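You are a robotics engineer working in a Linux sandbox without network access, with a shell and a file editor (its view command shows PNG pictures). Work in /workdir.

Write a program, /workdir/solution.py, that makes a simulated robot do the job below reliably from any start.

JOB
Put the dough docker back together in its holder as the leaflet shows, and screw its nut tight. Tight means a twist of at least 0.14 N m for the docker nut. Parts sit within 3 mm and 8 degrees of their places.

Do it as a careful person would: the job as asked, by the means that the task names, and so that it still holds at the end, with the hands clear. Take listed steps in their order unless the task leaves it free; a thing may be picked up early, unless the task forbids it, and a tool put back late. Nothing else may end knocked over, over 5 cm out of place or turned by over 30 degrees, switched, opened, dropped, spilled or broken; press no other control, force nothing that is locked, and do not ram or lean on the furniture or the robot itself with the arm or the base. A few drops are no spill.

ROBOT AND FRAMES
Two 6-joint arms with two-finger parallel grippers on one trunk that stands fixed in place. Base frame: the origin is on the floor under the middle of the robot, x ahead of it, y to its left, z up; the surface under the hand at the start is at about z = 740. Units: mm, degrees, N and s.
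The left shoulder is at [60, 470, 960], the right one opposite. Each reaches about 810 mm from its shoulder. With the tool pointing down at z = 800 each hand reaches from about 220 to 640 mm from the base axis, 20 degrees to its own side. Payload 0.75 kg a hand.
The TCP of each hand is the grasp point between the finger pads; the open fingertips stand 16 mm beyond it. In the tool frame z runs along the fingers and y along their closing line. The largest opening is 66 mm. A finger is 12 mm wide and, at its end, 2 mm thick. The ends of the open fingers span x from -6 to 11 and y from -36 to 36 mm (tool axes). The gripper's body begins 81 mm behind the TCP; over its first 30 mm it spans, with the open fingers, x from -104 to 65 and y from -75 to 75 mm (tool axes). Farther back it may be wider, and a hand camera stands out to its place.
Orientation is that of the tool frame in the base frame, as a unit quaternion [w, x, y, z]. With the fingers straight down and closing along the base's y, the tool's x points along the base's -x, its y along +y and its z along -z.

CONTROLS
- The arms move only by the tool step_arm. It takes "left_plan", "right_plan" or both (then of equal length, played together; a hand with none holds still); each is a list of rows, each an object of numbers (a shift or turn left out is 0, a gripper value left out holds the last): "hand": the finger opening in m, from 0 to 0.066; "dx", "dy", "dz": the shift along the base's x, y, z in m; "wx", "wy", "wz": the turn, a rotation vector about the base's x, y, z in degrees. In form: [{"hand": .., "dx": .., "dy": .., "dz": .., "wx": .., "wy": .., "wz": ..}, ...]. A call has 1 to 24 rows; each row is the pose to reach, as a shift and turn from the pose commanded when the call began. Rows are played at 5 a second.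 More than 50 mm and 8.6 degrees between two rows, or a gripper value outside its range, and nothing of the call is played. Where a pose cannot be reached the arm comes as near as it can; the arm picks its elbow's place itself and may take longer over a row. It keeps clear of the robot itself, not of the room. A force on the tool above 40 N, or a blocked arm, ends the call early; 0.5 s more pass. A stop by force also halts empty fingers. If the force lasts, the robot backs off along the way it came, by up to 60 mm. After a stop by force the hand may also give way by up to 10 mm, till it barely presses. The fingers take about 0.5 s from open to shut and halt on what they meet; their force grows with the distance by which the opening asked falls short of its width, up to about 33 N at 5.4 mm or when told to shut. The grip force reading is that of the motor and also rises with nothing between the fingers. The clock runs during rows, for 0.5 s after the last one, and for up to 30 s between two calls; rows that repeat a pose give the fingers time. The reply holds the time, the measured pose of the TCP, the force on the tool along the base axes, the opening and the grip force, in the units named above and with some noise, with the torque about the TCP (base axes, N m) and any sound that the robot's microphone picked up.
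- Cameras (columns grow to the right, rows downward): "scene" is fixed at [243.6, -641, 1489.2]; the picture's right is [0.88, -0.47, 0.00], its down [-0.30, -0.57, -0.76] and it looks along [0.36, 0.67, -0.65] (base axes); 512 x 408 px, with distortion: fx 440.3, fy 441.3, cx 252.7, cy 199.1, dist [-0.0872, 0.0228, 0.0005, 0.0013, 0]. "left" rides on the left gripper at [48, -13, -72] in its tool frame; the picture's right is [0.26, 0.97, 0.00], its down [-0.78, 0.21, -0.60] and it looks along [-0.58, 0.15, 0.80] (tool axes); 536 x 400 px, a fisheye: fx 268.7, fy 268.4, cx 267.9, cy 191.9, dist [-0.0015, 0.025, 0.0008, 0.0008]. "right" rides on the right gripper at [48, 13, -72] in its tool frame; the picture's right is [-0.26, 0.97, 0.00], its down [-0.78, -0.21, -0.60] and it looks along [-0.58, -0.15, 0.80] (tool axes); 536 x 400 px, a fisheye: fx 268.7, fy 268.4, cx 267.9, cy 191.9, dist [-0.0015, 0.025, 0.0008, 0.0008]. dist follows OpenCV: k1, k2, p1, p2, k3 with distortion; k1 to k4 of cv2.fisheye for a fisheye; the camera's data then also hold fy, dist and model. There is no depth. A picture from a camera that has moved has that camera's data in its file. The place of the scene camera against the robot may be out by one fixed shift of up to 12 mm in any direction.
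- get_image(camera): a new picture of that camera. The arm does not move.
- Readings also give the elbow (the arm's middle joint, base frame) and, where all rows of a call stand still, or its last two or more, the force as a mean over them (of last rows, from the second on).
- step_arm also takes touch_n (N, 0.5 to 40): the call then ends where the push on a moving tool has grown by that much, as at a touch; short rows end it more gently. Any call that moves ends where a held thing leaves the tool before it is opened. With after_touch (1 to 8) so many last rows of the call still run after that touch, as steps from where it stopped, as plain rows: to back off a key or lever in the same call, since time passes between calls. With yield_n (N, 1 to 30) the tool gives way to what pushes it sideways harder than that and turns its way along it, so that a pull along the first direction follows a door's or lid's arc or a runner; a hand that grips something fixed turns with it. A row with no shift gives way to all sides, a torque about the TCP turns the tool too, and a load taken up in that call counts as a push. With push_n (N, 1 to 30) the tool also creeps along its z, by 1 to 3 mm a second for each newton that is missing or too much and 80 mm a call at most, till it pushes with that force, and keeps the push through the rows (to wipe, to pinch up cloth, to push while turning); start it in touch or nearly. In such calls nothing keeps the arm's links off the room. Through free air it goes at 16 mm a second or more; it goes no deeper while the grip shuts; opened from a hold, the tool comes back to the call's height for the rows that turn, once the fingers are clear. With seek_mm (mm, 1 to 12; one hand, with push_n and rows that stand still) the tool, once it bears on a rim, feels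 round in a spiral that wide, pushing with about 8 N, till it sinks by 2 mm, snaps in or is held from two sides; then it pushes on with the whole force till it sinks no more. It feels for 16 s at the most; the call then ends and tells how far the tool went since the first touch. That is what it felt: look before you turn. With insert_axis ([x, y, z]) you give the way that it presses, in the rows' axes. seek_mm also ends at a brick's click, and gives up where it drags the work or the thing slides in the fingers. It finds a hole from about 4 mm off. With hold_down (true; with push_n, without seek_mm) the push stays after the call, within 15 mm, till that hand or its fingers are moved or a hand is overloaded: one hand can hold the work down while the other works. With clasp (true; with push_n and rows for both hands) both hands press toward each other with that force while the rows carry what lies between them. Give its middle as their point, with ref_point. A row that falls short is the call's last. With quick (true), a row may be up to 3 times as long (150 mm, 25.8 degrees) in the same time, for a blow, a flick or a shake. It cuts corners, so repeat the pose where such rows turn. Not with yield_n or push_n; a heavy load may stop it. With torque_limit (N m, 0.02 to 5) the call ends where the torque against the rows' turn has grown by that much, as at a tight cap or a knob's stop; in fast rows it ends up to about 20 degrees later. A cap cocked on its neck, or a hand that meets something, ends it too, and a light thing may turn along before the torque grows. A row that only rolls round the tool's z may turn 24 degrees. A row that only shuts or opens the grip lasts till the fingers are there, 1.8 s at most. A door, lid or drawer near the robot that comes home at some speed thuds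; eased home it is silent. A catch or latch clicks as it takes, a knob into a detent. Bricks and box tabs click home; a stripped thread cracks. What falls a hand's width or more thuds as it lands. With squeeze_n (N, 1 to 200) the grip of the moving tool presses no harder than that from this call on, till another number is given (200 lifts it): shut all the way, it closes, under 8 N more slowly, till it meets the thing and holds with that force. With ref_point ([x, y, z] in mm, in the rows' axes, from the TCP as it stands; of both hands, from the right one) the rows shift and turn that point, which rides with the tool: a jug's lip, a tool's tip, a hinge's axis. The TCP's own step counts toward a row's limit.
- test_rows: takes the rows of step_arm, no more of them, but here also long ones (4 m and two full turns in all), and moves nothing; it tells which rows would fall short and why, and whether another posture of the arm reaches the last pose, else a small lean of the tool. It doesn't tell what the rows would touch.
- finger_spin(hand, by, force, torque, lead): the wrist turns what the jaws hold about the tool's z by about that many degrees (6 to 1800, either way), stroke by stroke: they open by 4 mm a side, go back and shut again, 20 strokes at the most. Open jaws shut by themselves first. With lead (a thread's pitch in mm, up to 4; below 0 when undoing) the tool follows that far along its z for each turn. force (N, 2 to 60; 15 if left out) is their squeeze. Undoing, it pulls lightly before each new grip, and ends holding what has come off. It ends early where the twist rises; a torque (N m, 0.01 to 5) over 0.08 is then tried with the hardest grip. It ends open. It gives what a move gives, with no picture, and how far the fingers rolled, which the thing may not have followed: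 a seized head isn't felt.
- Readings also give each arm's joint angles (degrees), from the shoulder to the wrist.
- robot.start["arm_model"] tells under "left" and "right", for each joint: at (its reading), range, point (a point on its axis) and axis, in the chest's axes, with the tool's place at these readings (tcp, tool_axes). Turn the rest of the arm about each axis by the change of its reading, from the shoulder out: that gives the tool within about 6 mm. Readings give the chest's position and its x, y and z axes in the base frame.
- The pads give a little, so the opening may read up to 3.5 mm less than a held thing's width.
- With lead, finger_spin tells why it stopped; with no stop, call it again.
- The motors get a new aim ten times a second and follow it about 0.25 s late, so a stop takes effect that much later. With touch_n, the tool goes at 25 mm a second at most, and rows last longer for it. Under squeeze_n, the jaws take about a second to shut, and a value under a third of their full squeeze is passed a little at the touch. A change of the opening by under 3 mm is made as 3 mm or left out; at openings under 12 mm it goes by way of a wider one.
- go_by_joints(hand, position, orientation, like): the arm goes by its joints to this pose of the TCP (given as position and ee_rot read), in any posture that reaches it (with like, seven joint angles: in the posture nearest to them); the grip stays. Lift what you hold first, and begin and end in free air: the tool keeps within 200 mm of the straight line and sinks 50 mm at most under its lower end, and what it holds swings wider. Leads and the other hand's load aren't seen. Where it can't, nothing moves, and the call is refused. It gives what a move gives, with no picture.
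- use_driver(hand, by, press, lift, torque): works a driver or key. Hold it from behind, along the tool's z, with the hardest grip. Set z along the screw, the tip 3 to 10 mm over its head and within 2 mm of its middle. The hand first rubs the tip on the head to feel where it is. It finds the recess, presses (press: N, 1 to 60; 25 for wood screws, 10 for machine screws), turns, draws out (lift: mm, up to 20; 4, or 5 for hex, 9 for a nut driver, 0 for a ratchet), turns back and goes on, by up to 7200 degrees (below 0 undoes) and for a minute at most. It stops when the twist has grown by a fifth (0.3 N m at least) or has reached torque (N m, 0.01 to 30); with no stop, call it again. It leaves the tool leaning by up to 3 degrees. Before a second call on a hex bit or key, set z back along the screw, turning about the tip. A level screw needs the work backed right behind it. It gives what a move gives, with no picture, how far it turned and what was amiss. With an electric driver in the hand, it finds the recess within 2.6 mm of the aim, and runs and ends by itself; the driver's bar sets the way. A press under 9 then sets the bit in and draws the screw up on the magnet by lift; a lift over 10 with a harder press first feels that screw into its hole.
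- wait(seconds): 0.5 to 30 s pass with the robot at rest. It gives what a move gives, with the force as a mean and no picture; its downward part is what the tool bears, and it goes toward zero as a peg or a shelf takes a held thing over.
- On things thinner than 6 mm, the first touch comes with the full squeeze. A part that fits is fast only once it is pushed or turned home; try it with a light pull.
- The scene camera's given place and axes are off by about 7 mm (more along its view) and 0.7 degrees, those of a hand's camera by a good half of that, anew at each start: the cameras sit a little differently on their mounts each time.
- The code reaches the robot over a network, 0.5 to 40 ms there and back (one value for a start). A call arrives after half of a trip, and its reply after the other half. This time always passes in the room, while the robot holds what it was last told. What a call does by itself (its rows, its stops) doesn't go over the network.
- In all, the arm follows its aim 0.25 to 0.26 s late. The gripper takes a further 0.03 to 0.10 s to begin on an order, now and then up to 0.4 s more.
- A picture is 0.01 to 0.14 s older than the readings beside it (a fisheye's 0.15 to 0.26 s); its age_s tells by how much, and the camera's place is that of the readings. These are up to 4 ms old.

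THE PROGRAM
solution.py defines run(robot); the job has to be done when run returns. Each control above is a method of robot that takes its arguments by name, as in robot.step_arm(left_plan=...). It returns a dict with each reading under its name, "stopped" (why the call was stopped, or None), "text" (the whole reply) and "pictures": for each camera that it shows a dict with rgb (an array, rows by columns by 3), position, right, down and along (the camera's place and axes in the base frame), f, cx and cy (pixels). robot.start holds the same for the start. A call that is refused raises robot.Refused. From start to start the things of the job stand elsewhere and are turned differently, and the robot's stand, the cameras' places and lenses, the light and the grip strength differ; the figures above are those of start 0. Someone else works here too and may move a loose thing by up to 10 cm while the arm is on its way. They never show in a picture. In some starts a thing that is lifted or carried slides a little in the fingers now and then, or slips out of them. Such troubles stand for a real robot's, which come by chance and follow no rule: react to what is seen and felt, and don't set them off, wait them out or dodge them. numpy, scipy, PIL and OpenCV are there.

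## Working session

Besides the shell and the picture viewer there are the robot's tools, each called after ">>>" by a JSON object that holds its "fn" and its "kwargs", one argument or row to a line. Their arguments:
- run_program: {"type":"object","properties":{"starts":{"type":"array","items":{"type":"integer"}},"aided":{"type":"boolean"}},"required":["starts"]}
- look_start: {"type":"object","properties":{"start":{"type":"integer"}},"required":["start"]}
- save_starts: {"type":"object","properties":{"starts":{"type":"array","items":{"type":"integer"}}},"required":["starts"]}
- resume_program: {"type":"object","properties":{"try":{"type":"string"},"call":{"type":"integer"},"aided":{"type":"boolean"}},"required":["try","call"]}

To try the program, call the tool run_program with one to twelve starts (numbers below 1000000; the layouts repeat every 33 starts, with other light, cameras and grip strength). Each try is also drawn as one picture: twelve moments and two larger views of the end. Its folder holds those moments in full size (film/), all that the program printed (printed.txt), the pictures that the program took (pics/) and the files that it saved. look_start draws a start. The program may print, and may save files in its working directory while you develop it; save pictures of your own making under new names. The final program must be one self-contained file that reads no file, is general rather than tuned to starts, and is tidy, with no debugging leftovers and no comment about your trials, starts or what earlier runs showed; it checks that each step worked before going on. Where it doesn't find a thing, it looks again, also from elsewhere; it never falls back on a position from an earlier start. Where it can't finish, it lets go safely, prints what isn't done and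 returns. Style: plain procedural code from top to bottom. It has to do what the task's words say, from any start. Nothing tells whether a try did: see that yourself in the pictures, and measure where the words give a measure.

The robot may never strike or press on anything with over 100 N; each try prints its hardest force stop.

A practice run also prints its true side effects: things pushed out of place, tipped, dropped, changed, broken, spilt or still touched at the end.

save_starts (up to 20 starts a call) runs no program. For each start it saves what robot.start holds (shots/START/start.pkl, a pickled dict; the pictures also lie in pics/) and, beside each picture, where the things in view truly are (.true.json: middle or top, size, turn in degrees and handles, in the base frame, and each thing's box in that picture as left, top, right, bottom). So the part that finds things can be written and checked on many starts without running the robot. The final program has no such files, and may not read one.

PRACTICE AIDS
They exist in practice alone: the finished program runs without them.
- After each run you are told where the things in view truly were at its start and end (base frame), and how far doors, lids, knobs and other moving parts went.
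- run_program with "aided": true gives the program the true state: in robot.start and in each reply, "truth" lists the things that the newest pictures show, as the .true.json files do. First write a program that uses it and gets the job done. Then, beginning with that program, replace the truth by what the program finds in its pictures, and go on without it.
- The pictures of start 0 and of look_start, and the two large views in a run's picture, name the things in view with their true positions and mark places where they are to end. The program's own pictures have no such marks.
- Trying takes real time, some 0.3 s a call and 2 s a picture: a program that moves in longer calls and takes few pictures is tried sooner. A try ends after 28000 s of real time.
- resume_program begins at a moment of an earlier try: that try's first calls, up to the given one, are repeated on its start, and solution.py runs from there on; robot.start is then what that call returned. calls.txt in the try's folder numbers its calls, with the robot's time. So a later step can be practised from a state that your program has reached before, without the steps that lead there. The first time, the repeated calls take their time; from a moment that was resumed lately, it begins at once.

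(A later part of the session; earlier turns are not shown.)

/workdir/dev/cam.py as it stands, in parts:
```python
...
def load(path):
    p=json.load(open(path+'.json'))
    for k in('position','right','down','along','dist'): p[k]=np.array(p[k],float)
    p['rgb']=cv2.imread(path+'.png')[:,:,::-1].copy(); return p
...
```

View /workdir/pics/a.png

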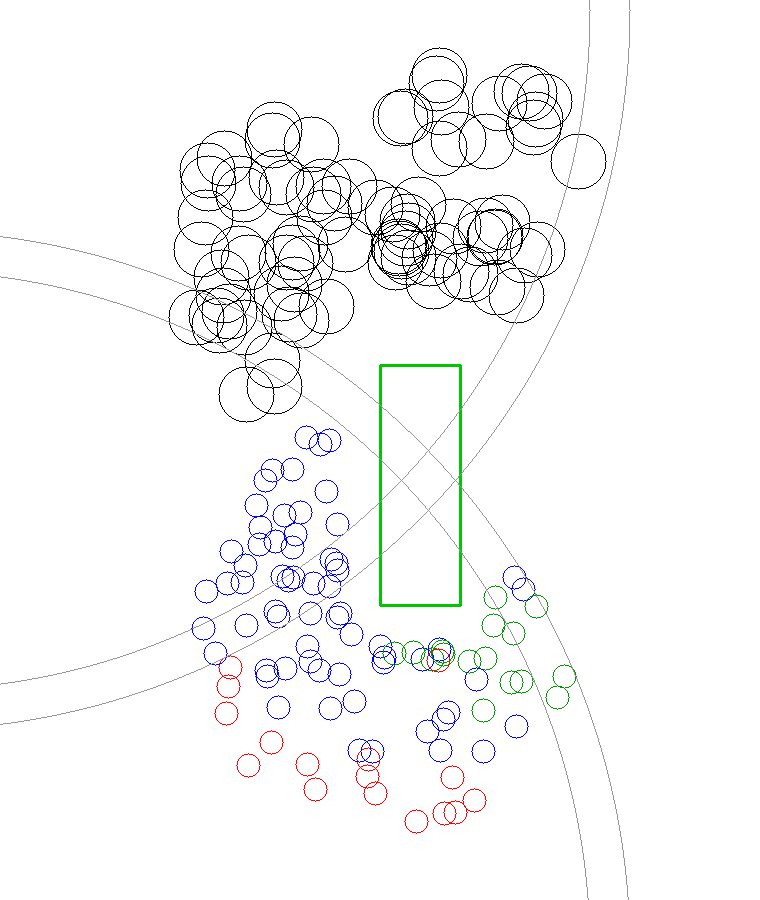

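```bash
mkdir -p /workdir/src; cd /workdir/src; cat > p0.py <<'E'
"""Reassemble the dough docker in its holder and screw its nut tight.

Only the left arm reaches over the axle, and only with a leaning tool. It works with its
camera above the fingertips. The right arm brings over the parts that lie too far for it.
Lengths are in mm, angles in degrees.
"""
import cv2
import numpy as np
from scipy import ndimage
from scipy.optimize import least_squares
from scipy.spatial.transform import Rotation

TABLE = 740.0
UP = np.array([0.0, 0.0, 1.0])
ORDER = ["wheel", "spacer"] * 4 + ["wheel", "collar", "nut"]
WIDTH = {"wheel": 57.0, "spacer": 22.0, "collar": 25.0, "nut": 28.0}
BODY = {"wheel": 15.0, "spacer": 11.0, "collar": 12.5, "nut": 14.0}     # radius without pins
HEIGHT = {"wheel": 14.0, "spacer": 12.0, "collar": 9.0, "nut": 18.0}
BORE = {"wheel": 4.5, "spacer": 4.5, "collar": 4.5, "nut": 3.3}         # radius
JOINTS = [0, 1, 3, 4, 5, 6]
PLAY = np.array([0.1, 0.9, 0.3, 0.13, 0.15, 0.06])     # how far friction keeps a joint off its aim
OPEN = 66.0


# ---------------------------------------------------------------- geometry of the arms

def turn(vector):
    return cv2.Rodrigues(np.radians(np.asarray(vector, float)))[0]


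def turn_of(matrix):
    return Rotation.from_matrix(matrix).as_rotvec(degrees=True)


def apart(a, b):
    """Level distance between points."""
    return np.linalg.norm(np.asarray(a)[..., :2] - np.asarray(b)[..., :2], axis=-1)


def new_arm(start, side):
    model = start["arm_model"][side]
    chest, axes = np.array(start["chest position"]), np.array(start["chest axes"])
    hinges = np.array(model["axis"])[JOINTS] @ axes
    arm = {
        "side": side,
        "pivots": np.array(model["point"])[JOINTS] @ axes + chest,
        "hinges": hinges / np.linalg.norm(hinges, axis=1, keepdims=True),
        "zero": np.array(model["at"])[JOINTS],
        "range": np.array(model["range"])[JOINTS],
        "tcp": np.array(model["tcp"]) @ axes + chest,
        "axes": Rotation.from_matrix((np.array(model["tool_axes"]) @ axes).T).as_matrix(),
        "roll": 180.0 if side == "left" else 0.0,
        "offset": np.zeros(6),      # true joint angles less their readings
        "mount": np.zeros(6),       # shift and turn of the camera on the hand
        "play": np.zeros(6),        # commanded joint angles less their readings
    }
    note(arm, start)
    return arm


def forward(arm, joints):
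    """Place and axes of the tool at these joint readings, and their Jacobian."""
    rot, shift, hinges, pivots = np.eye(3), np.zeros(3), [], []
    for hinge, pivot, angle in zip(arm["hinges"], arm["pivots"], joints + arm["offset"] - arm["zero"]):
        hinges.append(rot @ hinge)
        pivots.append(rot @ pivot + shift)
        step = turn(hinge * angle)
        shift = shift + rot @ (pivot - step @ pivot)
        rot = rot @ step
    point = rot @ arm["tcp"] + shift
    jacobian = np.vstack([np.radians(np.cross(hinges, point - np.array(pivots))).T, np.array(hinges).T])
    return point, rot @ arm["axes"], jacobian


def inverse(arm, point, axes, joints):
    """Joint readings for a pose, found from the given ones; None where there are none."""
    for _ in range(40):
        now, now_axes, jacobian = forward(arm, joints)
        error = np.r_[point - now, turn_of(axes @ now_axes.T)]
        if np.abs(error).max() < 0.01:
            return joints
        step = np.linalg.solve(jacobian.T @ jacobian + 1e-4 * np.eye(6), jacobian.T @ error)
        joints = joints + step * min(1.0, 20.0 / np.abs(step).max())
    return None


def note(arm, reply):
    """Take an arm's readings from a reply."""
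    side = arm["side"]
    joints = np.array(reply[side + "_joint angles"])[JOINTS]
    axes = Rotation.from_quat(np.roll(reply[side + "_ee_rot"], -1)).as_matrix()
    point, coarse, jacobian = forward(dict(arm, offset=0), joints)
    error = np.r_[reply[side + "_position"] - point, turn_of(axes @ coarse.T)]
    arm["joints"] = joints + np.linalg.solve(jacobian.T @ jacobian + 0.3 * np.eye(6), jacobian.T @ error)
    arm["gap"] = reply[side + "_finger_gap"]


def pose(arm):
    return forward(arm, arm["joints"])[:2]


def bearing(arm, point):
    """Direction of a point from the arm's shoulder."""
    x, y = point[:2] - arm["pivots"][0, :2]
    return np.degrees(np.arctan2(y, x))


def leaning(arm, heading, lean):
    """Tool axes with the fingers leaning from straight down toward a heading, closing level."""
    return turn(heading * UP) @ turn([0, -lean, 0]) @ turn(arm["roll"] * UP) @ np.diag([-1.0, 1.0, -1.0])


def route(arm, joints, point, axes, step):
    """Joint readings along a sweep about the shoulder to a pose; None if it is out of reach."""
    shoulder = arm["pivots"][0]
    start, start_axes, _ = forward(arm, joints)
    first, last = bearing(arm, start), bearing(arm, point)
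    near, far = turn(-first * UP) @ (start - shoulder), turn(-last * UP) @ (point - shoulder)
    local = turn(-first * UP) @ start_axes
    swing = turn_of(turn(-last * UP) @ axes @ local.T)
    count = int(max(np.linalg.norm(point - start) / step, (np.linalg.norm(swing) + abs(last - first)) / 5.5)) + 1
    path = []
    for share in np.arange(1, count + 1) / count:
        about = turn((first + share * (last - first)) * UP)
        joints = inverse(arm, shoulder + about @ (near + share * (far - near)),
                         about @ turn(share * swing) @ local, joints)
        if joints is None or np.any(joints < arm["range"][:, 0] + 2) or np.any(joints > arm["range"][:, 1] - 2):
            return None
        path.append(joints)
    return path


# ---------------------------------------------------------------- moving

def follow(robot, arm, path, gap=None, rest=2, pressing=False, **options):
    """Move through joint readings, aiming past each by the joints' play. Returns the last reply."""
    path = list(path) + [path[-1]] * rest
    aim = arm["joints"] + arm["play"]
    play, before = arm["play"], arm["joints"]
    for first in range(0, len(path), 24):
        origin, origin_axes, _ = forward(dict(arm, offset=0), aim)
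        rows = []
        for joints in path[first:first + 24]:
            play = play + np.clip(6 * (joints - before), np.minimum(-PLAY - play, 0), np.maximum(PLAY - play, 0))
            aim, before = joints + play, joints
            point, axes, _ = forward(dict(arm, offset=0), aim)
            values = np.r_[(point - origin) / 1000, turn_of(axes @ origin_axes.T)]
            rows.append(dict(zip(("dx", "dy", "dz", "wx", "wy", "wz"), values.tolist())))
            if gap is not None:
                rows[-1]["hand"] = float(gap) / 1000
        reply = robot.step_arm(**{arm["side"] + "_plan": rows}, **options)
        note(arm, reply)
        if reply["stopped"]:
            arm["play"] = np.clip(play, -PLAY, PLAY)
            return reply
    arm["play"] = aim - arm["joints"] if pressing else np.clip(aim - arm["joints"], -1.3 * PLAY, 1.3 * PLAY)
    return reply


def move(robot, arm, point, axes=None, step=24.0, **options):
    """Move the tool to a pose. Returns the reply, or None if the pose is out of reach."""
    path = route(arm, arm["joints"], np.asarray(point, float), pose(arm)[1] if axes is None else axes, step)
    return path and follow(robot, arm, path, **options)


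def settle(robot, arm, point, axes, within=0.8, tries=4):
    """Trim the tool's place without the shoulder, whose play is too large for fine work."""
    for _ in range(tries):
        now, now_axes, jacobian = forward(arm, arm["joints"])
        if apart(point, now) < within and abs(point[2] - now[2]) < 4:
            return
        if np.linalg.norm(point - now) > 9:
            move(robot, arm, point, axes, step=8, rest=1)
            continue
        weight = np.array([1, 1, 0.15, 0.6, 0.6, 0.6])
        jacobian = jacobian * weight[:, None] * [1, 0, 1, 1, 1, 1]
        error = weight * np.r_[point - now, turn_of(axes @ now_axes.T)]
        step = np.linalg.solve(jacobian.T @ jacobian + 0.02 * np.eye(6), jacobian.T @ error)
        follow(robot, arm, [arm["joints"] + step * share for share in (0.5, 1.0)])


def set_gap(robot, arm, gap, **options):
    return follow(robot, arm, [arm["joints"]], gap=gap, rest=4, pressing=True, **options)


E
cat > p1.py <<'E'
# ---------------------------------------------------------------- pictures

def new_view(arm, picture):
    """A hand camera's picture, with its colours measured against the table's wood."""
    logs = np.log(cv2.GaussianBlur(picture["rgb"].astype(np.float32), (0, 0), 0.7) + 8)
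    blue, green, light = logs[..., 2] - logs[..., 0], logs[..., 1] - logs[..., 0], logs[..., 1]
    wood = (blue < -0.27) & (light > np.log(70)) & (green < 0)
    if wood.sum() < 500:
        wood = light > np.median(light)
    point, axes, _ = forward(dict(arm, offset=0), arm["joints"])
    camera = Rotation.from_matrix(np.column_stack([picture[key] for key in ("right", "down", "along")]))
    view = {key: picture[key] for key in ("f", "fy", "cx", "cy", "dist")}
    view.update(side=arm["side"], joints=arm["joints"], gap=arm["gap"],
                seat=(picture["position"] - point) @ axes, seat_axes=axes.T @ camera.as_matrix(),
                blue=blue - np.median(blue[wood]), green=green - np.median(green[wood]),
                light=light - np.median(light[wood]))
    return posed(arm, view)


def posed(arm, view):
    """The view with its camera where the arm's calibration puts it."""
    point, axes, _ = forward(arm, view["joints"])
    return dict(view, tool=point, tool_axes=axes, eye=point + axes @ (view["seat"] + arm["mount"][:3]),
                axes=axes @ turn(arm["mount"][3:]) @ view["seat_axes"])


def look(robot, arm):
    return new_view(arm, robot.get_image(camera=arm["side"])["pictures"][arm["side"]])


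def bend(view, angle):
    return 1 + sum(k * angle ** (2 * n + 2) for n, k in enumerate(view["dist"][:4]))


def project(view, points):
    x, y, z = np.moveaxis((points - view["eye"]) @ view["axes"], -1, 0)
    radius = np.hypot(x, y) + 1e-9
    angle = np.arctan2(radius, z)
    scale = angle * bend(view, angle) / radius
    return np.stack([view["f"] * x * scale + view["cx"], view["fy"] * y * scale + view["cy"]], -1)


def rays(view, pixels):
    x, y = (pixels[..., 0] - view["cx"]) / view["f"], (pixels[..., 1] - view["cy"]) / view["fy"]
    angle = radius = np.hypot(x, y) + 1e-9
    for _ in range(6):
        angle = radius / bend(view, angle)
    scale = np.sin(angle) / radius
    return np.stack([x * scale, y * scale, np.cos(angle)], -1) @ view["axes"].T


def on_level(view, pixels, level):
    way = rays(view, pixels)
    return view["eye"] + way * ((level - view["eye"][2]) / np.minimum(way[..., 2], -1e-3))[..., None]


def sample(image, pixels):
    return ndimage.map_coordinates(image, [pixels[..., 1], pixels[..., 0]], order=1, cval=0.0)


def circle(count):
    angles = np.arange(count) * 2 * np.pi / count
    return np.column_stack([np.cos(angles), np.sin(angles), np.zeros(count)])


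def find_edges(view, points, along, outward, reach, contrast):
    """Search across an outline for the best contrast: found pixels, their normals and strengths."""
    pixels = project(view, points)
    tangent = project(view, points + 0.1 * along) - pixels
    normal = tangent[:, ::-1] * [1, -1] / np.linalg.norm(tangent, axis=1, keepdims=True)
    normal *= np.sign(((project(view, points + 0.1 * outward) - pixels) * normal).sum(1, keepdims=True))
    steps = np.arange(-reach, reach + 0.01, 0.25)
    line = pixels[:, None] + steps[:, None] * normal[:, None]
    score = contrast(line - 0.8 * normal[:, None], line + 0.8 * normal[:, None])
    best = score.argmax(1)
    strength = np.clip(score.max(1), 0, None) * (best > 0) * (best < len(steps) - 1)
    return pixels + steps[best, None] * normal, normal, strength


def finger_outline(gap):
    """Points on the fingers' edges in the tool frame, with each edge's direction and outer side."""
    half = gap / 2 + 0.4
    edges = [((-2.5, half, 15.3), (-17.3, half + 3.7, -34.7), (-1, 0, 0), np.linspace(0.06, 0.9, 14)),
             ((-2.5, half, 15.3), (7.5, half, 15.3), (0, 0, 1), np.linspace(0.25, 0.75, 5)),
             ((7.5, half + 2.1, 15.3), (15.0, half + 11.8, -14.7), (0, 1, 0), np.linspace(0.1, 0.9, 10))]
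    rows = []
    for mirror in ([1, 1, 1], [1, -1, 1]):
        for *ends, shares in edges:
            start, end, outward = np.array(ends) * mirror
            rows += [(start + s * (end - start), (end - start) / np.linalg.norm(end - start), outward) for s in shares]
    return np.moveaxis(np.array(rows), 1, 0)


def fit_mount(arm, views):
    """Find how the camera sits on the hand, from where the fingers show."""
    def in_tool(view, mount):
        return dict(view, eye=view["seat"] + mount[:3], axes=turn(mount[3:]) @ view["seat_axes"])

    for reach in (22, 12, 5, 3):
        found = []
        for view in views:
            light = np.exp(view["light"])
            outline = finger_outline(view["gap"])
            found.append((view, outline[0], *find_edges(
                in_tool(view, arm["mount"]), *outline, reach,
                lambda inner, outer: (sample(light, outer) - sample(light, inner)) * (sample(light, inner) < 0.6))))

        def misfit(mount):
            across = [((project(in_tool(view, mount), points) - pixels) * normal).sum(1) * (strength > 0.2)
                      for view, points, pixels, normal, strength in found]
            return np.concatenate(across + [mount * [0.2, 0.2, 0.2, 3, 3, 3]])

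        arm["mount"] = least_squares(misfit, arm["mount"], loss="cauchy", f_scale=max(0.7, reach / 6)).x


def fit_part(view, kind, top, free=False):
    """Fit a part's rim and bore near a guess of its top's middle: that middle and a quality of 0 to 1."""
    top, ring, light = np.array(top, float), circle(48), np.exp(view["light"])
    outward = np.vstack([ring, ring[::2]])
    in_bore = np.arange(len(outward)) >= len(ring)

    def contrast(inner, outer):
        brighter = sample(light, outer) - sample(light, inner)
        bluer = sample(view["blue"], outer) - sample(view["blue"], inner)
        return np.where(in_bore[:, None], brighter, {"wheel": -brighter, "nut": brighter}.get(kind, -bluer))

    for reach in (3.0, 2.0, 1.2, 0.8, 0.8):
        to_eye = view["eye"] - top
        rim = ring * BODY[kind]
        if kind in ("spacer", "nut"):
            rim -= np.outer(ring @ to_eye > BODY[kind], HEIGHT[kind] * UP)
        points = top + np.vstack([rim, ring[::2] * BORE[kind]])
        span = max(1.5, reach * view["f"] / np.linalg.norm(to_eye))
        pixels, normal, weight = find_edges(view, points, np.cross(UP, outward), outward, span, contrast)
        for group in (in_bore, ~in_bore):
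            weight[group] = np.minimum(weight[group] / (np.percentile(weight[group], 70) + 1e-6), 1)
        model = project(view, points)
        error = ((pixels - model) * normal).sum(1)
        slope = np.column_stack([((project(view, points + 0.1 * axis) - model) * normal).sum(1) * 10
                                 for axis in np.eye(3)[:3 if free else 2]])
        shift = np.zeros(slope.shape[1])
        for _ in range(4):
            trust = weight / (1 + ((error - slope @ shift) / max(0.7, span / 4)) ** 2)
            shift = np.linalg.solve((slope.T * trust) @ slope + 1e-3 * np.eye(len(shift)), slope.T @ (trust * error))
        top[:len(shift)] += shift
    return top, np.mean(weight * (np.abs(error - slope @ shift) < max(1.0, span / 2)))


def find_parts(view):
    """The parts that lie on the table in a view, as dicts with kind, top and range."""
    count, labels, stats, _ = cv2.connectedComponentsWithStats(
        ((view["blue"] > 0.2) & ((view["light"] > -1.25) | (view["blue"] > 0.6))).astype(np.uint8))
    parts = []
    for label in range(1, count):
        if not 25 < stats[label, cv2.CC_STAT_AREA] < 30000:
            continue
        rows, columns = np.nonzero(labels == label)
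        ways = rays(view, np.column_stack([columns, rows]))
        middle = ways.mean(0) / np.linalg.norm(ways.mean(0))
        distance = (TABLE + 8 - view["eye"][2]) / min(middle[2], -1e-3)
        across = np.cross(middle, UP + [1e-6, 0, 0])
        across /= np.linalg.norm(across)
        wide, tall = np.ptp(ways @ across) * distance, np.ptp(ways @ np.cross(across, middle)) * distance
        blue, green, light = (np.median(view[key][rows, columns]) for key in ("blue", "green", "light"))
        kind = "spacer" if blue > 0.58 else "nut" if light < -0.42 else "wheel" if wide > 38 else "collar"
        if middle[2] > -0.45 or green - blue > 0.15 or not 0.7 < wide / WIDTH[kind] < 1.3 or tall > 1.4 * WIDTH[kind]:
            continue
        level = TABLE + HEIGHT[kind] * (1.0 if kind == "collar" else 0.55)
        guess = view["eye"] + middle * (level - view["eye"][2]) / middle[2]
        top, quality = fit_part(view, kind, [guess[0], guess[1], TABLE + HEIGHT[kind]])
        ground = sample(view["blue"], project(view, top + circle(24) * (WIDTH[kind] / 2 + 9)))
        if quality > 0.4 and np.mean(np.abs(ground) < 0.2) > 0.5:
            parts.append({"kind": kind, "top": top, "range": distance, "pixel": project(view, top)})
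    return parts


def fit_offsets(arms, views):
    """Find the joints' offsets that make all views agree on where the parts lie. Returns the scatter."""
    views = [(view, parts) for view, parts in zip(views, map(find_parts, views)) if parts]
    owner = np.array([n for n, (_, parts) in enumerate(views) for _ in parts])
    kinds, ranges = (np.array([part[key] for _, parts in views for part in parts]) for key in ("kind", "range"))
    sides = np.array([views[n][0]["side"] for n in owner])

    def places(offsets):
        for arm, offset in zip(arms.values(), offsets.reshape(-1, 6)):
            arm["offset"] = offset
        return np.vstack([on_level(posed(arms[view["side"]], view), np.array([part["pixel"] for part in parts]),
                                   np.array([part["top"][2] for part in parts])) for view, parts in views])[:, :2]

    offsets = np.concatenate([arm["offset"] for arm in arms.values()])
    for gate, across_arms in ((40, False), (20, False), (25, True), (10, True), (6, True)):
        points = places(offsets)
        gaps = apart(points[:, None], points) + 1e3 * (kinds[:, None] != kinds)
        nearest = np.column_stack([gaps[:, owner == n].min(1) for n in range(len(views))])[:, owner] == gaps
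        a, b = np.nonzero(nearest & nearest.T & (gaps < gate) & (owner[:, None] < owner)
                          & (across_arms | (sides[:, None] == sides)))
        weight = 300 / np.hypot(ranges[a], ranges[b])[:, None]

        def misfit(values):
            points = places(values)
            return np.r_[((points[a] - points[b]) * weight).ravel(), values * np.tile([2, 2, 2, 1, 1, 1], 2) * 0.7]

        offsets = least_squares(misfit, offsets, loss="soft_l1", f_scale=gate / 6, max_nfev=8).x
    points = places(offsets)
    return np.median(apart(points[a], points[b])) if len(a) > 20 else np.inf


E
cat > devtail.py <<'E'


# ---- development recorder
_run = run
LOG = []
class _Rec:
    def __init__(s, robot): s.r = robot; s.start = robot.start; s.Refused = robot.Refused
    def __getattr__(s, name):
        f = getattr(s.r, name)
        def g(**kw):
            import sys
            fr = sys._getframe(1); names = []
            while fr and fr.f_code.co_name != 'run': names.append(fr.f_code.co_name); fr = fr.f_back
            r = f(**kw); LOG.append((name, kw, r, '<'.join(names), dict(DBG))); return r
        return g
DBG = {}
_look = look
def look(robot, arm):
    v = _look(robot, arm)
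    if LOG: LOG[-1][4]['arm'] = {k: (x.copy() if hasattr(x, 'copy') else x) for k, x in arm.items()}
    return v
def run(robot):
    import pickle
    try: _run(_Rec(robot))
    finally: pickle.dump((robot.start, LOG, DBG), open('rec.pkl', 'wb'))
E
cat > x1.py <<'E'
SURVEY = {"right": [((380, -230, 1000), 30, 0), ((500, -270, 940), 15, 0), ((400, -160, 900), 65, 10), ((380, -330, 880), 20, 20), ((330, -380, 960), 15, 10)],
          "left": [((400, 170, 1020), 80, 0), ((440, -10, 990), -25, 28), ((540, 60, 980), -20, 28), ((590, 260, 930), 0, 28), ((420, 230, 880), -5, 28), ((450, 200, 960), -10, 28)]}
def survey(robot, arms):
    views = []
    for side, stations in SURVEY.items():
        arm = arms[side]
        for point, heading, lean in stations:
            r = move(robot, arm, point, leaning(arm, heading, lean), gap=OPEN)
            if r is None: print('no route', side, point); continue
            views.append(look(robot, arm))
    return views
def run(robot):
    arms = {side: new_arm(robot.start, side) for side in ("left", "right")}
    views = survey(robot, arms)
    for arm in arms.values(): fit_mount(arm, [v for v in views if v["side"] == arm["side"]])
    print(fit_offsets(arms, [posed(arms[v["side"]], v) for v in views]))
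    DBG['arms'] = arms
E
cat > /workdir/dev/dry.py <<'E'
import sys,pickle,numpy as np
sys.path.insert(0,'/workdir'); np.set_printoptions(precision=1,suppress=True,linewidth=200)
from solution import *
st=pickle.load(open('/workdir/shots/0/start.pkl','rb'))
for side,S in SURVEY.items():
    arm=new_arm(st,side); q=arm['joints']
    for p,h,l in S:
        path=route(arm,q,np.array(p,float),leaning(arm,h,l),24)
        if path is None: print('fail',side,p); continue
        q=path[-1]; print(side,p,len(path),q)
E
cat p0.py p1.py x1.py devtail.py > ../solution.py; python3 ../dev/dry.py
```

```text
right (380, -230, 1000) 15 [36.9  8.7 90.5  0.  80.9  6.8]
right (500, -270, 940) 6 [24.4 27.1 74.4  0.  78.5  9.4]
right (400, -160, 900) 10 [ 40.6  19.5  95.3   4.9  56.2 -26.9]
right (380, -330, 880) 9 [ 24.5  -1.4 131.6  -3.1  30.    6.8]
right (330, -380, 960) 5 [ 18.9 -16.8 127.8  -0.8  59.1   4.2]
left (400, 170, 1020) 22 [ 41.4  18.9  72.   -0.   89.1 -58.6]
left (440, -10, 990) 20 [  56.2   37.6   51.5  -15.3   67.2 -145.9]
left (540, 60, 980) 6 [  44.    41.9   45.6  -12.    67.  -153.9]
left (590, 260, 930) 9 [  25.7   28.9   78.   -15.8   48.5 -146.4]
left (420, 230, 880) 8 [  41.    11.4  116.8  -31.2   32.3 -120.3]
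left (450, 200, 960) 4 [  40.4   10.1  101.   -19.4   45.8 -138.8]
```

>>> {"fn": "run_program", "kwargs": {
  "starts": [1,2,7,10],
  "aided": true
}}

```text
start 1: the program ran to its end; ended at 34 s after 22 calls; force stops 0; side effects: none; picture: runs/008_start1/film.png
truly, at the start (base frame, mm): pin wheel middle [436.0, 218.0, 747.0], turned -81.0 degrees; docker spacer middle [442.0, -67.0, 746.0], turned -66.0 degrees; pin wheel middle [374.0, 322.0, 747.0], turned -63.0 degrees; docker spacer middle [487.0, -44.0, 746.0], turned -56.0 degrees; pin wheel middle [557.0, 259.0, 747.0], turned -61.0 degrees; docker spacer middle [435.0, -188.0, 746.0], turned -114.0 degrees; pin wheel middle [644.0, 243.0, 747.0], turned -44.0 degrees; docker spacer middle [673.0, -109.0, 746.0], turned -70.0 degrees; pin wheel middle [589.0, 405.0, 747.0], turned -46.0 degrees; end collar middle [663.0, -153.0, 744.0], turned -103.0 degrees; docker nut middle [602.0, -297.0, 749.0], turned -111.0 degrees; docker frame middle [570.0, -18.0, 836.0], turned -90.0 degrees
truly, at the end (base frame, mm): pin wheel middle [436.0, 218.0, 747.0], turned -81.0 degrees; docker spacer middle [442.0, -67.0, 746.0], turned -66.0 degrees; pin wheel middle [374.0, 322.0, 747.0], turned -63.0 degrees; docker spacer middle [487.0, -44.0, 746.0], turned -56.0 degrees; pin wheel middle [557.0, 259.0, 747.0], turned -61.0 degrees; docker spacer middle [435.0, -188.0, 746.0], turned -114.0 degrees; pin wheel middle [644.0, 243.0, 747.0], turned -44.0 degrees; docker spacer middle [673.0, -109.0, 746.0], turned -70.0 degrees; pin wheel middle [589.0, 405.0, 747.0], turned -46.0 degrees; end collar middle [663.0, -153.0, 744.0], turned -103.0 degrees; docker nut middle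 [602.0, -297.0, 749.0], turned -111.0 degrees; docker frame middle [570.0, -18.0, 836.0], turned -90.0 degrees; leaflet middle [845.0, 104.0, 873.0], turned -80.0 degrees
2.3633316072806934

start 2: the program ran to its end; ended at 33 s after 22 calls; force stops 0; side effects: none; picture: runs/008_start2/film.png
truly, at the start (base frame, mm): pin wheel middle [371.0, 203.0, 747.0], turned -121.0 degrees; docker spacer middle [479.0, 40.0, 746.0], turned -90.0 degrees; pin wheel middle [422.0, 340.0, 747.0], turned -98.0 degrees; docker spacer middle [395.0, -85.0, 746.0], turned -115.0 degrees; pin wheel middle [548.0, 234.0, 747.0], turned -84.0 degrees; docker spacer middle [487.0, -137.0, 746.0], turned -104.0 degrees; pin wheel middle [687.0, 231.0, 747.0], turned -67.0 degrees; docker spacer middle [633.0, -271.0, 746.0], turned -75.0 degrees; pin wheel middle [589.0, 332.0, 747.0], turned 3.0 degrees; end collar middle [686.0, -126.0, 744.0], turned -125.0 degrees; docker nut middle [457.0, -284.0, 749.0], turned -77.0 degrees; docker frame middle [570.0, -18.0, 836.0], turned -90.0 degrees
truly, at the end (base frame, mm): pin wheel middle [371.0, 203.0, 747.0], turned -121.0 degrees; docker spacer middle [479.0, 40.0, 746.0], turned -90.0 degrees; pin wheel middle [422.0, 340.0, 747.0], turned -98.0 degrees; docker spacer middle [395.0, -85.0, 746.0], turned -115.0 degrees; pin wheel middle [548.0, 234.0, 747.0], turned -84.0 degrees; docker spacer middle [487.0, -137.0, 746.0], turned -104.0 degrees; pin wheel middle [687.0, 231.0, 747.0], turned -67.0 degrees; docker spacer middle [633.0, -271.0, 746.0], turned -75.0 degrees; pin wheel middle [589.0, 332.0, 747.0], turned 3.0 degrees; end collar middle [686.0, -126.0, 744.0], turned -125.0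 degrees; docker nut middle [457.0, -284.0, 749.0], turned -77.0 degrees; docker frame middle [570.0, -18.0, 836.0], turned -90.0 degrees
2.1539122229621146

start 7: the program ran to its end; ended at 33 s after 22 calls; force stops 0; side effects: none; picture: runs/008_start7/film.png
truly, at the start (base frame, mm): pin wheel middle [396.0, 86.0, 747.0], turned -105.0 degrees; docker spacer middle [445.0, -54.0, 746.0], turned -66.0 degrees; pin wheel middle [442.0, 228.0, 747.0], turned -83.0 degrees; docker spacer middle [530.0, -166.0, 746.0], turned -117.0 degrees; pin wheel middle [551.0, 229.0, 747.0], turned -87.0 degrees; docker spacer middle [356.0, -111.0, 746.0], turned -59.0 degrees; pin wheel middle [674.0, 225.0, 747.0], turned -41.0 degrees; docker spacer middle [460.0, -133.0, 746.0], turned -55.0 degrees; pin wheel middle [550.0, 362.0, 747.0], turned -5.0 degrees; end collar middle [714.0, -196.0, 744.0], turned -67.0 degrees; docker nut middle [605.0, -332.0, 749.0], turned -86.0 degrees; docker frame middle [570.0, -18.0, 836.0], turned -90.0 degrees
truly, at the end (base frame, mm): pin wheel middle [396.0, 86.0, 747.0], turned -105.0 degrees; docker spacer middle [445.0, -54.0, 746.0], turned -66.0 degrees; pin wheel middle [442.0, 228.0, 747.0], turned -83.0 degrees; docker spacer middle [530.0, -166.0, 746.0], turned -117.0 degrees; pin wheel middle [551.0, 229.0, 747.0], turned -87.0 degrees; docker spacer middle [356.0, -111.0, 746.0], turned -59.0 degrees; pin wheel middle [674.0, 225.0, 747.0], turned -41.0 degrees; docker spacer middle [460.0, -133.0, 746.0], turned -55.0 degrees; pin wheel middle [550.0, 362.0, 747.0], turned -5.0 degrees; end collar middle [714.0, -196.0, 744.0], turned -67.0 degrees; docker nut middle [605.0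, -332.0, 749.0], turned -86.0 degrees; docker frame middle [570.0, -18.0, 836.0], turned -90.0 degrees
1.3894190414175576

start 10: the program ran to its end; ended at 33 s after 22 calls; force stops 0; side effects: none; picture: runs/008_start10/film.png
truly, at the start (base frame, mm): pin wheel middle [424.0, 94.0, 747.0], turned -97.0 degrees; docker spacer middle [450.0, -32.0, 746.0], turned -77.0 degrees; pin wheel middle [351.0, 231.0, 747.0], turned -57.0 degrees; docker spacer middle [392.0, -102.0, 746.0], turned -98.0 degrees; pin wheel middle [450.0, 237.0, 747.0], turned -81.0 degrees; docker spacer middle [353.0, -148.0, 746.0], turned -77.0 degrees; pin wheel middle [555.0, 242.0, 747.0], turned -42.0 degrees; docker spacer middle [469.0, -190.0, 746.0], turned -75.0 degrees; pin wheel middle [728.0, 319.0, 747.0], turned -70.0 degrees; end collar middle [593.0, -174.0, 744.0], turned -119.0 degrees; docker nut middle [421.0, -262.0, 749.0], turned -72.0 degrees; docker frame middle [570.0, -18.0, 836.0], turned -90.0 degrees
truly, at the end (base frame, mm): pin wheel middle [424.0, 94.0, 747.0], turned -97.0 degrees; docker spacer middle [450.0, -32.0, 746.0], turned -77.0 degrees; pin wheel middle [351.0, 231.0, 747.0], turned -57.0 degrees; docker spacer middle [392.0, -102.0, 746.0], turned -98.0 degrees; pin wheel middle [450.0, 237.0, 747.0], turned -81.0 degrees; docker spacer middle [353.0, -148.0, 746.0], turned -77.0 degrees; pin wheel middle [555.0, 242.0, 747.0], turned -42.0 degrees; docker spacer middle [469.0, -190.0, 746.0], turned -75.0 degrees; pin wheel middle [728.0, 319.0, 747.0], turned -70.0 degrees; docker nut middle [421.0, -262.0, 749.0], turned -72.0 degrees; docker frame middle [570.0, -17.0, 836.0], turned -90.0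 degrees; leaflet middle [816.0, 15.0, 873.0], turned -86.0 degrees
1.9053619307415781
```

```bash
cd /workdir; cat > dev/rec.py <<'E'
import sys,pickle,json,importlib,numpy as np,cv2
sys.path.insert(0,'/workdir'); np.set_printoptions(precision=1,suppress=True,linewidth=220)
import solution as S
NAME={'pin wheel':'wheel','docker spacer':'spacer','end collar':'collar','docker nut':'nut'}
def load(run):
    return pickle.load(open(f'/workdir/runs/{run}/rec.pkl','rb'))
def truth(s):
    T={}
    for c in('scene','left','right'):
        for t in json.load(open(f'/workdir/shots/{s%33}/pics/000_{c}.true.json'))['things']:
            if t['name'] in NAME: T[tuple(t['centre'])]=NAME[t['name']]
    return [(k,np.array([p[0],p[1],740+S.HEIGHT[k]])) for p,k in T.items()]
def shots(L): return [(i,e) for i,e in enumerate(L) if e[0]=='get_image' and 'arm' in e[4]]
def view(e,arm=None):
    a=dict(e[4]['arm'])
    if arm is not None: a.update(offset=arm['offset'],mount=arm['mount'])
    p=e[2]['pictures'][a['side']]; v=S.new_view(a,p); v['rgb']=p['rgb']; return v
def sheet(ims,cols,name='a'):
    h=max(i.shape[0] for i in ims); w=max(i.shape[1] for i in ims)
    ims=[np.pad(i,((0,h-i.shape[0]),(0,w-i.shape[1]),(0,0))) for i in ims]
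    while len(ims)%cols: ims.append(ims[0]*0)
    cv2.imwrite(f'/workdir/pics/{name}.png',np.vstack([np.hstack(ims[i:i+cols]) for i in range(0,len(ims),cols)]))
def bgr(e,sc=1,text='',crop=None):
    im=list(e[2]['pictures'].values())[0]['rgb'][:,:,::-1].copy()
    if crop: im=im[crop[1]:crop[3],crop[0]:crop[2]]
    im=cv2.resize(im,None,fx=sc,fy=sc,interpolation=cv2.INTER_CUBIC if sc>1 else cv2.INTER_AREA)
    cv2.putText(im,text,(3,14),0,0.5,(0,255,255),1); return im
E
cat > dev/an12.py <<'E'
from rec import *
for s in map(int,sys.argv[2:]):
    st,L,D=load(f'{sys.argv[1]}_start{s}'); A=D['arms']; T=truth(s); print('start',s,[(a['offset'],a['mount']) for a in A.values()])
    for i,e in shots(L):
        side=e[4]['arm']['side']; v=view(e,A[side]); E=[];F=[]
        for p in S.find_parts(v):
            d,P=min(((np.linalg.norm(p['top']-Q),Q) for k,Q in T if k==p['kind']),key=lambda x:x[0])
            (E if d<15 else F).append((p['top']-P)[:2] if d<15 else (p['kind'],p['top'].round()))
        print(' ',side[0],len(E),np.mean(E,0),np.std(E,0),F or '')
E
cd dev; python3 an12.py 008 1 2 7 10 2>&1 | tr -s ' '
```

```text
start 1 [(array([ 0.5, 0.6, -0.9, -0.7, 0.2, 3.2]), array([-0.5, -2.5, -6. , -0. , -1. , -0.4])), (array([-0.4, 0.7, -1. , 0.7, -0.2, 0.9]), array([-0.5, -2.7, -3.3, -0.8, -0.9, 0.2]))]
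 r 3 [3.8 0.1] [1.2 1. ] 
 r 5 [ 3.6 -0.5] [0.9 0.7] 
 r 5 [2.5 1. ] [2.1 1.7] 
 r 3 [ 6.9 -0.8] [5.2 2.1] 
 r 4 [4.5 1.4] [4.7 1.3] 
 l 5 [ 3.9 -2.6] [1.7 1. ] [('nut', array([ 615., -309., 758.]))]
 l 5 [ 1.7 -0.8] [1.9 1.4] 
 l 5 [ 1.3 -0. ] [2.3 3.1] 
 l 7 [ 1.9 -2.3] [1.9 2.7] 
 l 4 [ 2.5 -1.9] [0.6 1.5] 
 l 9 [ 2.8 -0.1] [2.4 1.6] 
start 2 [(array([-0.2, 0.2, -0.1, 1.8, 1.4, -0.5]), array([ 1.1, 3.2, 2.5, -0.1, -1.2, 0.3])), (array([-0.2, 0.6, -0.7, 0.8, 1.4, 1. ]), array([ 1.6, -1. , -5.1, -0.1, -0.7, -0.6]))]
 r 6 [-6.1 -0.3] [2.7 0.4] 
 r 5 [-5.3 -0.4] [1.4 1. ] 
 r 4 [-7.4 0.7] [1.3 2.3] 
 r 2 [-8.1 -0.5] [1.5 1.6] 
 r 3 [-7.2 -0.4] [0.9 1.3] [('nut', array([ 508., -491., 758.]))]
 l 7 [-4.2 -4.7] [1.4 3.6] 
 l 5 [-8. -0.7] [0.9 1. ] 
 l 6 [-7.5 0. ] [1.5 2.8] 
 l 6 [-7.2 -2.6] [1.3 2.7] 
 l 5 [-7.3 -1.8] [0.4 2. ] 
 l 7 [-7.4 -0.7] [1.2 2.2] 
start 7 [(array([ 0.2, -0. , -0. , 0.7, -1. , -1.1]), array([ 6.4, 0. , -6.9, -0. , -0.2, 0.3])), (array([-1.5, 0.2, -0.7, 3. , 1.7, 1.6]), array([ 2.1, 0. , -4.4, -0.6, -0.7, -0.1]))]
 r 4 [ 0.2 -3.8] [0.5 1.1] 
 r 5 [ 0.1 -3.6] [0.4 1.3] 
 r 5 [-1.2 -2.8] [1.8 0.4] 
 r 4 [ 1.6 -1.8] [4.1 0.4] 
 r 6 [ 0.4 -1.3] [3.4 1.4] 
 l 7 [ 1.2 -5. ] [1.3 2.2] 
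 l 6 [-0.4 -2.6] [1. 0.4] 
 l 4 [-0. -3.2] [0.7 0.8] 
 l 6 [ 0.5 -3.7] [0.7 1.1] 
 l 5 [-0.2 -3.2] [1.2 0.4] 
 l 8 [ 0. -2.8] [1.1 0.4] 
start 10 [(array([ 2.1, 1. , -0.3, -6. , 1.2, 8. ]), array([ 3.2, -1.9, -3.1, 0.3, -0.7, -0.4])), (array([ 2. , 0.6, -0.7, -4. , 1.1, 0.4]), array([-0.4, 1.6, 1.3, -0.6, -0.4, 0.4]))]
 r 5 [-5.8 1.7] [1.6 1.4] 
 r 2 [-7.3 2.4] [1.7 0.4] 
 r 5 [-8.2 1.9] [1.3 1.7] 
 r 4 [-8.4 2.3] [0.6 1.5] 
 r 2 [-8.5 2.6] [0.4 0.8] [('collar', array([422., 86., 749.]))]
 l 10 [-6.3 1.2] [1.8 3.3] 
 l 5 [-9.5 3.2] [1.6 0.9] 
 l 4 [-9.6 2.6] [1.5 1. ] 
 l 6 [-7.4 1.8] [1.5 1.2] 
 l 6 [-8.2 2.6] [0.5 1.8] 
 l 7 [-7.6 2.8] [0.5 3.3] 
```

```bash
cd /workdir/dev; cat > an13.py <<'E'
from rec import *
from scipy.optimize import least_squares
np.set_printoptions(precision=2)
OUT=[]
for s in (1,2,7,10):
    st,L,D=load(f'008_start{s}'); A=D['arms']; T=truth(s)
    for side in A:
        obs=[]
        for i,e in shots(L):
            if e[4]['arm']['side']!=side: continue
            v=view(e,A[side]); P=[];uv=[]
            for p in S.find_parts(v):
                d,Q=min(((np.linalg.norm(p['top']-Q),Q) for k,Q in T if k==p['kind']),key=lambda x:x[0])
                if d<20: P.append(Q); uv.append(p['pixel'])
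            obs.append((v,np.array(P),np.array(uv)))
        def res(x):
            a=dict(A[side],offset=x[:6],mount=x[6:12])
            return np.concatenate([(S.project(S.posed(a,v),P)-uv).ravel() for v,P,uv in obs]+[x[:12]/([1,1,1,3,3,3]+[3]*3+[.5]*3)*.5])
        o=least_squares(res,np.r_[A[side]['offset'],A[side]['mount']],loss='soft_l1')
        print(s,side[0],'off',o.x[:6],'mount',o.x[6:],'fing',A[side]['mount'],'rms',np.sqrt(np.mean(o.fun[:-12]**2)).round(2),np.median(abs(o.fun[:-12])).round(2))
E
python3 an13.py | tr -s ' '
```

```text
1 l off [ 0.42 0.29 -0.56 -0.3 0.5 3.01] mount [-1.83 -5.41 -6. -0.65 -0.32 0.04] fing [-0.55 -2.46 -6.04 -0.01 -1.02 -0.38] rms 0.8 0.44
1 r off [ 0.01 -0.04 -0.24 0.89 -0.48 1.86] mount [ 1.33 -1.63 -3.2 -0.31 -0.87 0.09] fing [-0.48 -2.65 -3.29 -0.84 -0.92 0.25] rms 1.03 0.47
2 l off [-1. -0.3 -0.18 2.14 1.77 -1.76] mount [ 0.84 3. 6.8 -0.54 -0.59 -0.03] fing [ 1.11 3.16 2.46 -0.09 -1.16 0.26] rms 0.51 0.27
2 r off [-0.5 -0.07 -0.26 0.89 0.22 0.41] mount [ 2.2 0.4 -2.61 0.16 -0.02 0.01] fing [ 1.64 -0.98 -5.07 -0.09 -0.66 -0.61] rms 0.48 0.16
7 l off [ 0.07 -0.21 0.2 0.69 -0.78 -1.09] mount [ 5.01 -3.09 -6.23 -0.43 0.04 0.09] fing [ 6.39 0.01 -6.92 -0.05 -0.24 0.26] rms 0.49 0.26
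7 r off [-1.26 -0.31 -0.02 3.4 0.67 1.47] mount [ 1.57 0.59 -2.78 -0.14 -0.35 0.03] fing [ 2.05 0.03 -4.37 -0.59 -0.69 -0.09] rms 0.77 0.3
10 l off [ 1.45 0.21 -0.46 -5.46 1.06 7.21] mount [ 1.67 2.77 2.32 0.52 -0.2 -0.2 ] fing [ 3.25 -1.86 -3.07 0.29 -0.72 -0.43] rms 0.96 0.5
10 r off [ 1.54 0.48 -0.33 -3.57 -0.31 1.19] mount [-0.66 1.91 0.65 0.22 0.42 -0.01] fing [-0.38 1.59 1.28 -0.59 -0.43 0.35] rms 0.33 0.2
```

```bash
cd /workdir/src; python3 - <<'E'
import re
s=open('p1.py').read()
s=s.replace('''    point, axes, _ = forward(arm, view["joints"])
    return dict(view, tool=point, tool_axes=axes, eye=point + axes @ (view["seat"] + arm["mount"][:3]),
                axes=axes @ turn(arm["mount"][3:]) @ view["seat_axes"])
''','''    point, axes, _ = forward(arm, view["joints"])
    tipped = axes @ turn(arm["mount"][3:])
    return dict(view, tool=point, tool_axes=axes, axes=tipped @ view["seat_axes"],
                eye=point + axes @ TIPS + tipped @ (view["seat"] + arm["mount"][:3] - TIPS))
''')
a=s.index('def fit_mount'); b=s.index('def fit_part')
s=s[:a]+'''def fit_mount(arm, views):
    """Find how far the camera sits from its given place on the hand, from where the fingers show."""
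    def in_tool(view, shift):
        return dict(view, eye=view["seat"] + shift, axes=view["seat_axes"])

    for reach in (22, 12, 5, 3):
        found = []
        for view in views:
            light = np.exp(view["light"])
            outline = finger_outline(view["gap"])
            found.append((view, outline[0], *find_edges(
                in_tool(view, arm["mount"][:3]), *outline, reach,
                lambda inner, outer: (sample(light, outer) - sample(light, inner)) * (sample(light, inner) < 0.6))))

        def misfit(shift):
            return np.concatenate([((project(in_tool(view, shift), points) - pixels) * normal).sum(1) * (strength > 0.2)
                                   for view, points, pixels, normal, strength in found] + [0.2 * shift])

        arm["mount"][:3] = least_squares(misfit, arm["mount"][:3], loss="cauchy", f_scale=max(1.0, reach / 6)).x


'''+s[b:]
s=s.replace('''    def places(offsets):
        for arm, offset in zip(arms.values(), offsets.reshape(-1, 6)):
            arm["offset"] = offset
''','''    def places(offsets):
        for arm, values in zip(arms.values(), offsets.reshape(2, 9)):
            arm["offset"], arm["mount"][3:] = values[:6], values[6:]
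''').replace('''offsets = np.concatenate([arm["offset"] for arm in arms.values()])''','''offsets = np.concatenate([np.r_[arm["offset"], arm["mount"][3:]] for arm in arms.values()])
    spread = np.tile([1, 0.5, 0.5, 3, 2, 3, 0.5, 0.5, 0.5], 2)''').replace('values * np.tile([2, 2, 2, 1, 1, 1], 2) * 0.7','values / spread')
s=s.replace('''    return np.median(apart(points[a]''','''    return np.median(apart(points[a]''')
open('p1.py','w').write(s)
s=open('p0.py').read()
s=s.replace('OPEN = 66.0\n','OPEN = 66.0\nTIPS = np.array([2.5, 0.0, 15.3])       # middle of the fingertips in the tool frame\n').replace('# shift and turn of the camera on the hand','# shift of the camera on the hand, and its turn about the fingertips')
open('p0.py','w').write(s)
E
cat p0.py p1.py x1.py devtail.py > ../solution.py; cd ../dev; cat > an14.py <<'E'
from rec import *
import time
for s in map(int,sys.argv[2:]):
    st,L,D=load(f'{sys.argv[1]}_start{s}'); T=truth(s); t0=time.time()
    A={k:S.new_arm(st,k) for k in('left','right')}; V=[view(e,A[e[4]['arm']['side']]) for i,e in shots(L)[:11]]
    for a in A.values(): S.fit_mount(a,[v for v in V if v['side']==a['side']])
    sc=S.fit_offsets(A,[S.posed(A[v['side']],v) for v in V])
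    print('start',s,round(sc,2),round(time.time()-t0,1),*[(a['offset'],a['mount']) for a in A.values()]); out=[]
    for v in V:
        v=S.posed(A[v['side']],v); E=[];F=[]
        for p in S.find_parts(v):
            d,P=min(((np.linalg.norm(p['top']-Q),Q) for k,Q in T if k==p['kind']),key=lambda x:x[0])
            (E if d<15 else F).append((p['top']-P)[:2] if d<15 else (p['kind'],p['top'].round()))
        out.append(f"{v['side'][0]}{len(E)} {np.mean(E,0)} {np.linalg.norm(np.std(E,0)):.1f} {F or ''}")
    print(' | '.join(out)); pickle.dump(A,open(f'arms{s}.pkl','wb'))
E
python3 an14.py 008 1 2 7 10 | tr -s ' ' | sed 's/array//g'
```

```text
start 1 1.06 1.6 (([-0.2, 0.5, -0.7, -0.1, 0.3, 2.6]), ([-1.7, -2. , -7.1, -0.3, -0.4, -0.1])) (([-0.2, 0.6, -0.9, 0.9, -1.3, 1.6]), ([-1.6, -1.9, -4.1, -0.6, -0.1, 0. ]))
r3 [6.4 2.5] 1.0 | r5 [6.4 2.7] 0.8 | r5 [6.7 2.9] 1.3 | r2 [7.3 2.6] 0.3 [('nut', ([ 620., -293., 758.]))] | r3 [6.7 3.1] 0.8 [('nut', ([ 619., -293., 758.]))] | l7 [ 5.7 -0.3] 4.1 | l5 [6. 1.1] 1.7 | l5 [5. 1.7] 4.3 | l7 [4.2 1.1] 2.2 | l4 [5.7 1.4] 1.3 | l8 [5.2 2.5] 2.1 
start 2 0.78 1.4 (([-1. , 0.1, -0.1, 2.3, 1.5, -1.5]), ([-0.2, 2.9, 1.3, -0.3, -0.5, 0. ])) (([-0.2, 0.3, -0.2, 1. , 0. , 0.4]), ([ 0.7, -0.1, -5.6, 0.2, 0.1, 0. ]))
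r6 [-2.1 3. ] 2.1 | r5 [-1.3 2.4] 1.0 | r4 [-1.6 2.5] 1.0 | r2 [-2.2 2.6] 0.6 | r2 [-2.3 2.4] 0.6 | l7 [-2.4 0.1] 3.4 | l5 [-2.5 1.8] 1.2 | l6 [-2.2 2.4] 1.8 | l6 [-3.4 1.4] 1.9 | l5 [-2.8 1.8] 1.3 | l7 [-2.8 1.9] 1.5 
start 7 0.73 1.5 (([-0.3, -0.1, 0.1, 1. , -0.9, -1.7]), ([ 6. , -0.3, -7.2, -0.2, 0.2, 0.1])) (([-1.3, -0.1, -0.3, 3.3, 0.7, 1.7]), ([ 1.2, 0.9, -4.6, -0.1, -0.3, 0. ]))
r4 [ 2.2 -1.3] 1.4 | r5 [ 2. -1.] 1.3 | r5 [ 2. -0.7] 1.2 | r3 [2. 0.8] 0.4 | r5 [ 2.6 -0.2] 1.5 | l8 [ 2.5 -1.4] 2.2 | l6 [ 2.4 -0.9] 0.7 | l4 [ 2.9 -0.9] 0.9 | l6 [ 2.4 -1.1] 0.9 | l5 [ 2.1 -0.7] 0.6 | l8 [ 2.3 -0.8] 1.0 
start 10 0.72 1.4 (([ 1.5, 0.6, -0.1, -5.5, 1.3, 7.6]), ([ 2.6, -1.7, -3.8, 0. , -0.1, -0.1])) (([ 2.1, 0.1, 0.3, -3.4, -0.4, 0.9]), ([-0.8, 1.9, 1. , 0.4, 0.1, 0. ]))
r5 [-4.7 3.8] 2.0 | r2 [-5.6 4.2] 1.4 | r5 [-5.3 4.2] 1.5 | r4 [-5.6 3.3] 1.4 | r2 [-6. 2.1] 0.6 [('collar', ([426., 84., 749.]))] | l10 [-6. 5.1] 3.4 | l5 [-5.8 4.7] 1.2 | l4 [-6.4 5.6] 1.3 | l5 [-6.4 5.1] 0.9 | l6 [-5.8 4.8] 0.8 | l7 [-5.7 4.2] 4.3 
```

```bash
cd /workdir/dev; cat > an15.py <<'E'
from rec import *
st,L,D=load('008_start7'); A=pickle.load(open('arms7.pkl','rb')); V=[view(e,A[e[4]['arm']['side']]) for i,e in shots(L)]
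def ortho(v,P,marks):
    uv=S.project(v,P+[2.3,-.9,0]).astype(np.float32); im=cv2.remap(v['rgb'][...,::-1].copy(),uv[...,0],uv[...,1],cv2.INTER_CUBIC); return im
ims=[]
z,y=np.mgrid[930:730:-.4,130:-140:-.4]
for k in(2,6,5):
    im=ortho(V[k],np.stack([0*y+570,y,z],-1),0)
    for Z in range(740,930,20): im[int((930-Z)/.4),::5]=(0,0,255); cv2.putText(im,str(Z),(0,int((930-Z)/.4)),0,.35,(0,0,0))
    for Y in range(-120,130,20): im[::5,int((130-Y)/.4)]=(0,0,255); cv2.putText(im,str(Y),(int((130-Y)/.4),10),0,.35,(0,0,0))
    ims.append(im)
x,y=np.mgrid[670:470:-.4,130:-140:-.4]
im=ortho(V[7],np.stack([x,y,0*x+750],-1),0)
for X in range(480,670,20): im[int((670-X)/.4),::5]=(0,0,255); cv2.putText(im,str(X),(0,int((670-X)/.4)),0,.35,(0,0,0))
for Y in range(-120,130,20): im[::5,int((130-Y)/.4)]=(0,0,255); cv2.putText(im,str(Y),(int((130-Y)/.4),10),0,.35,(0,0,0))
sheet(ims+[im],2); print([V[k]['eye'] for k in(2,6,5,7)])
E
python3 an15.py
```

```text
[array([ 364.6, -210.7,  972.1]), array([ 459.6,   -6.7, 1073.1]), array([ 399.9,  226.7, 1092.1]), array([ 559.6,   64.1, 1058.2])]
```

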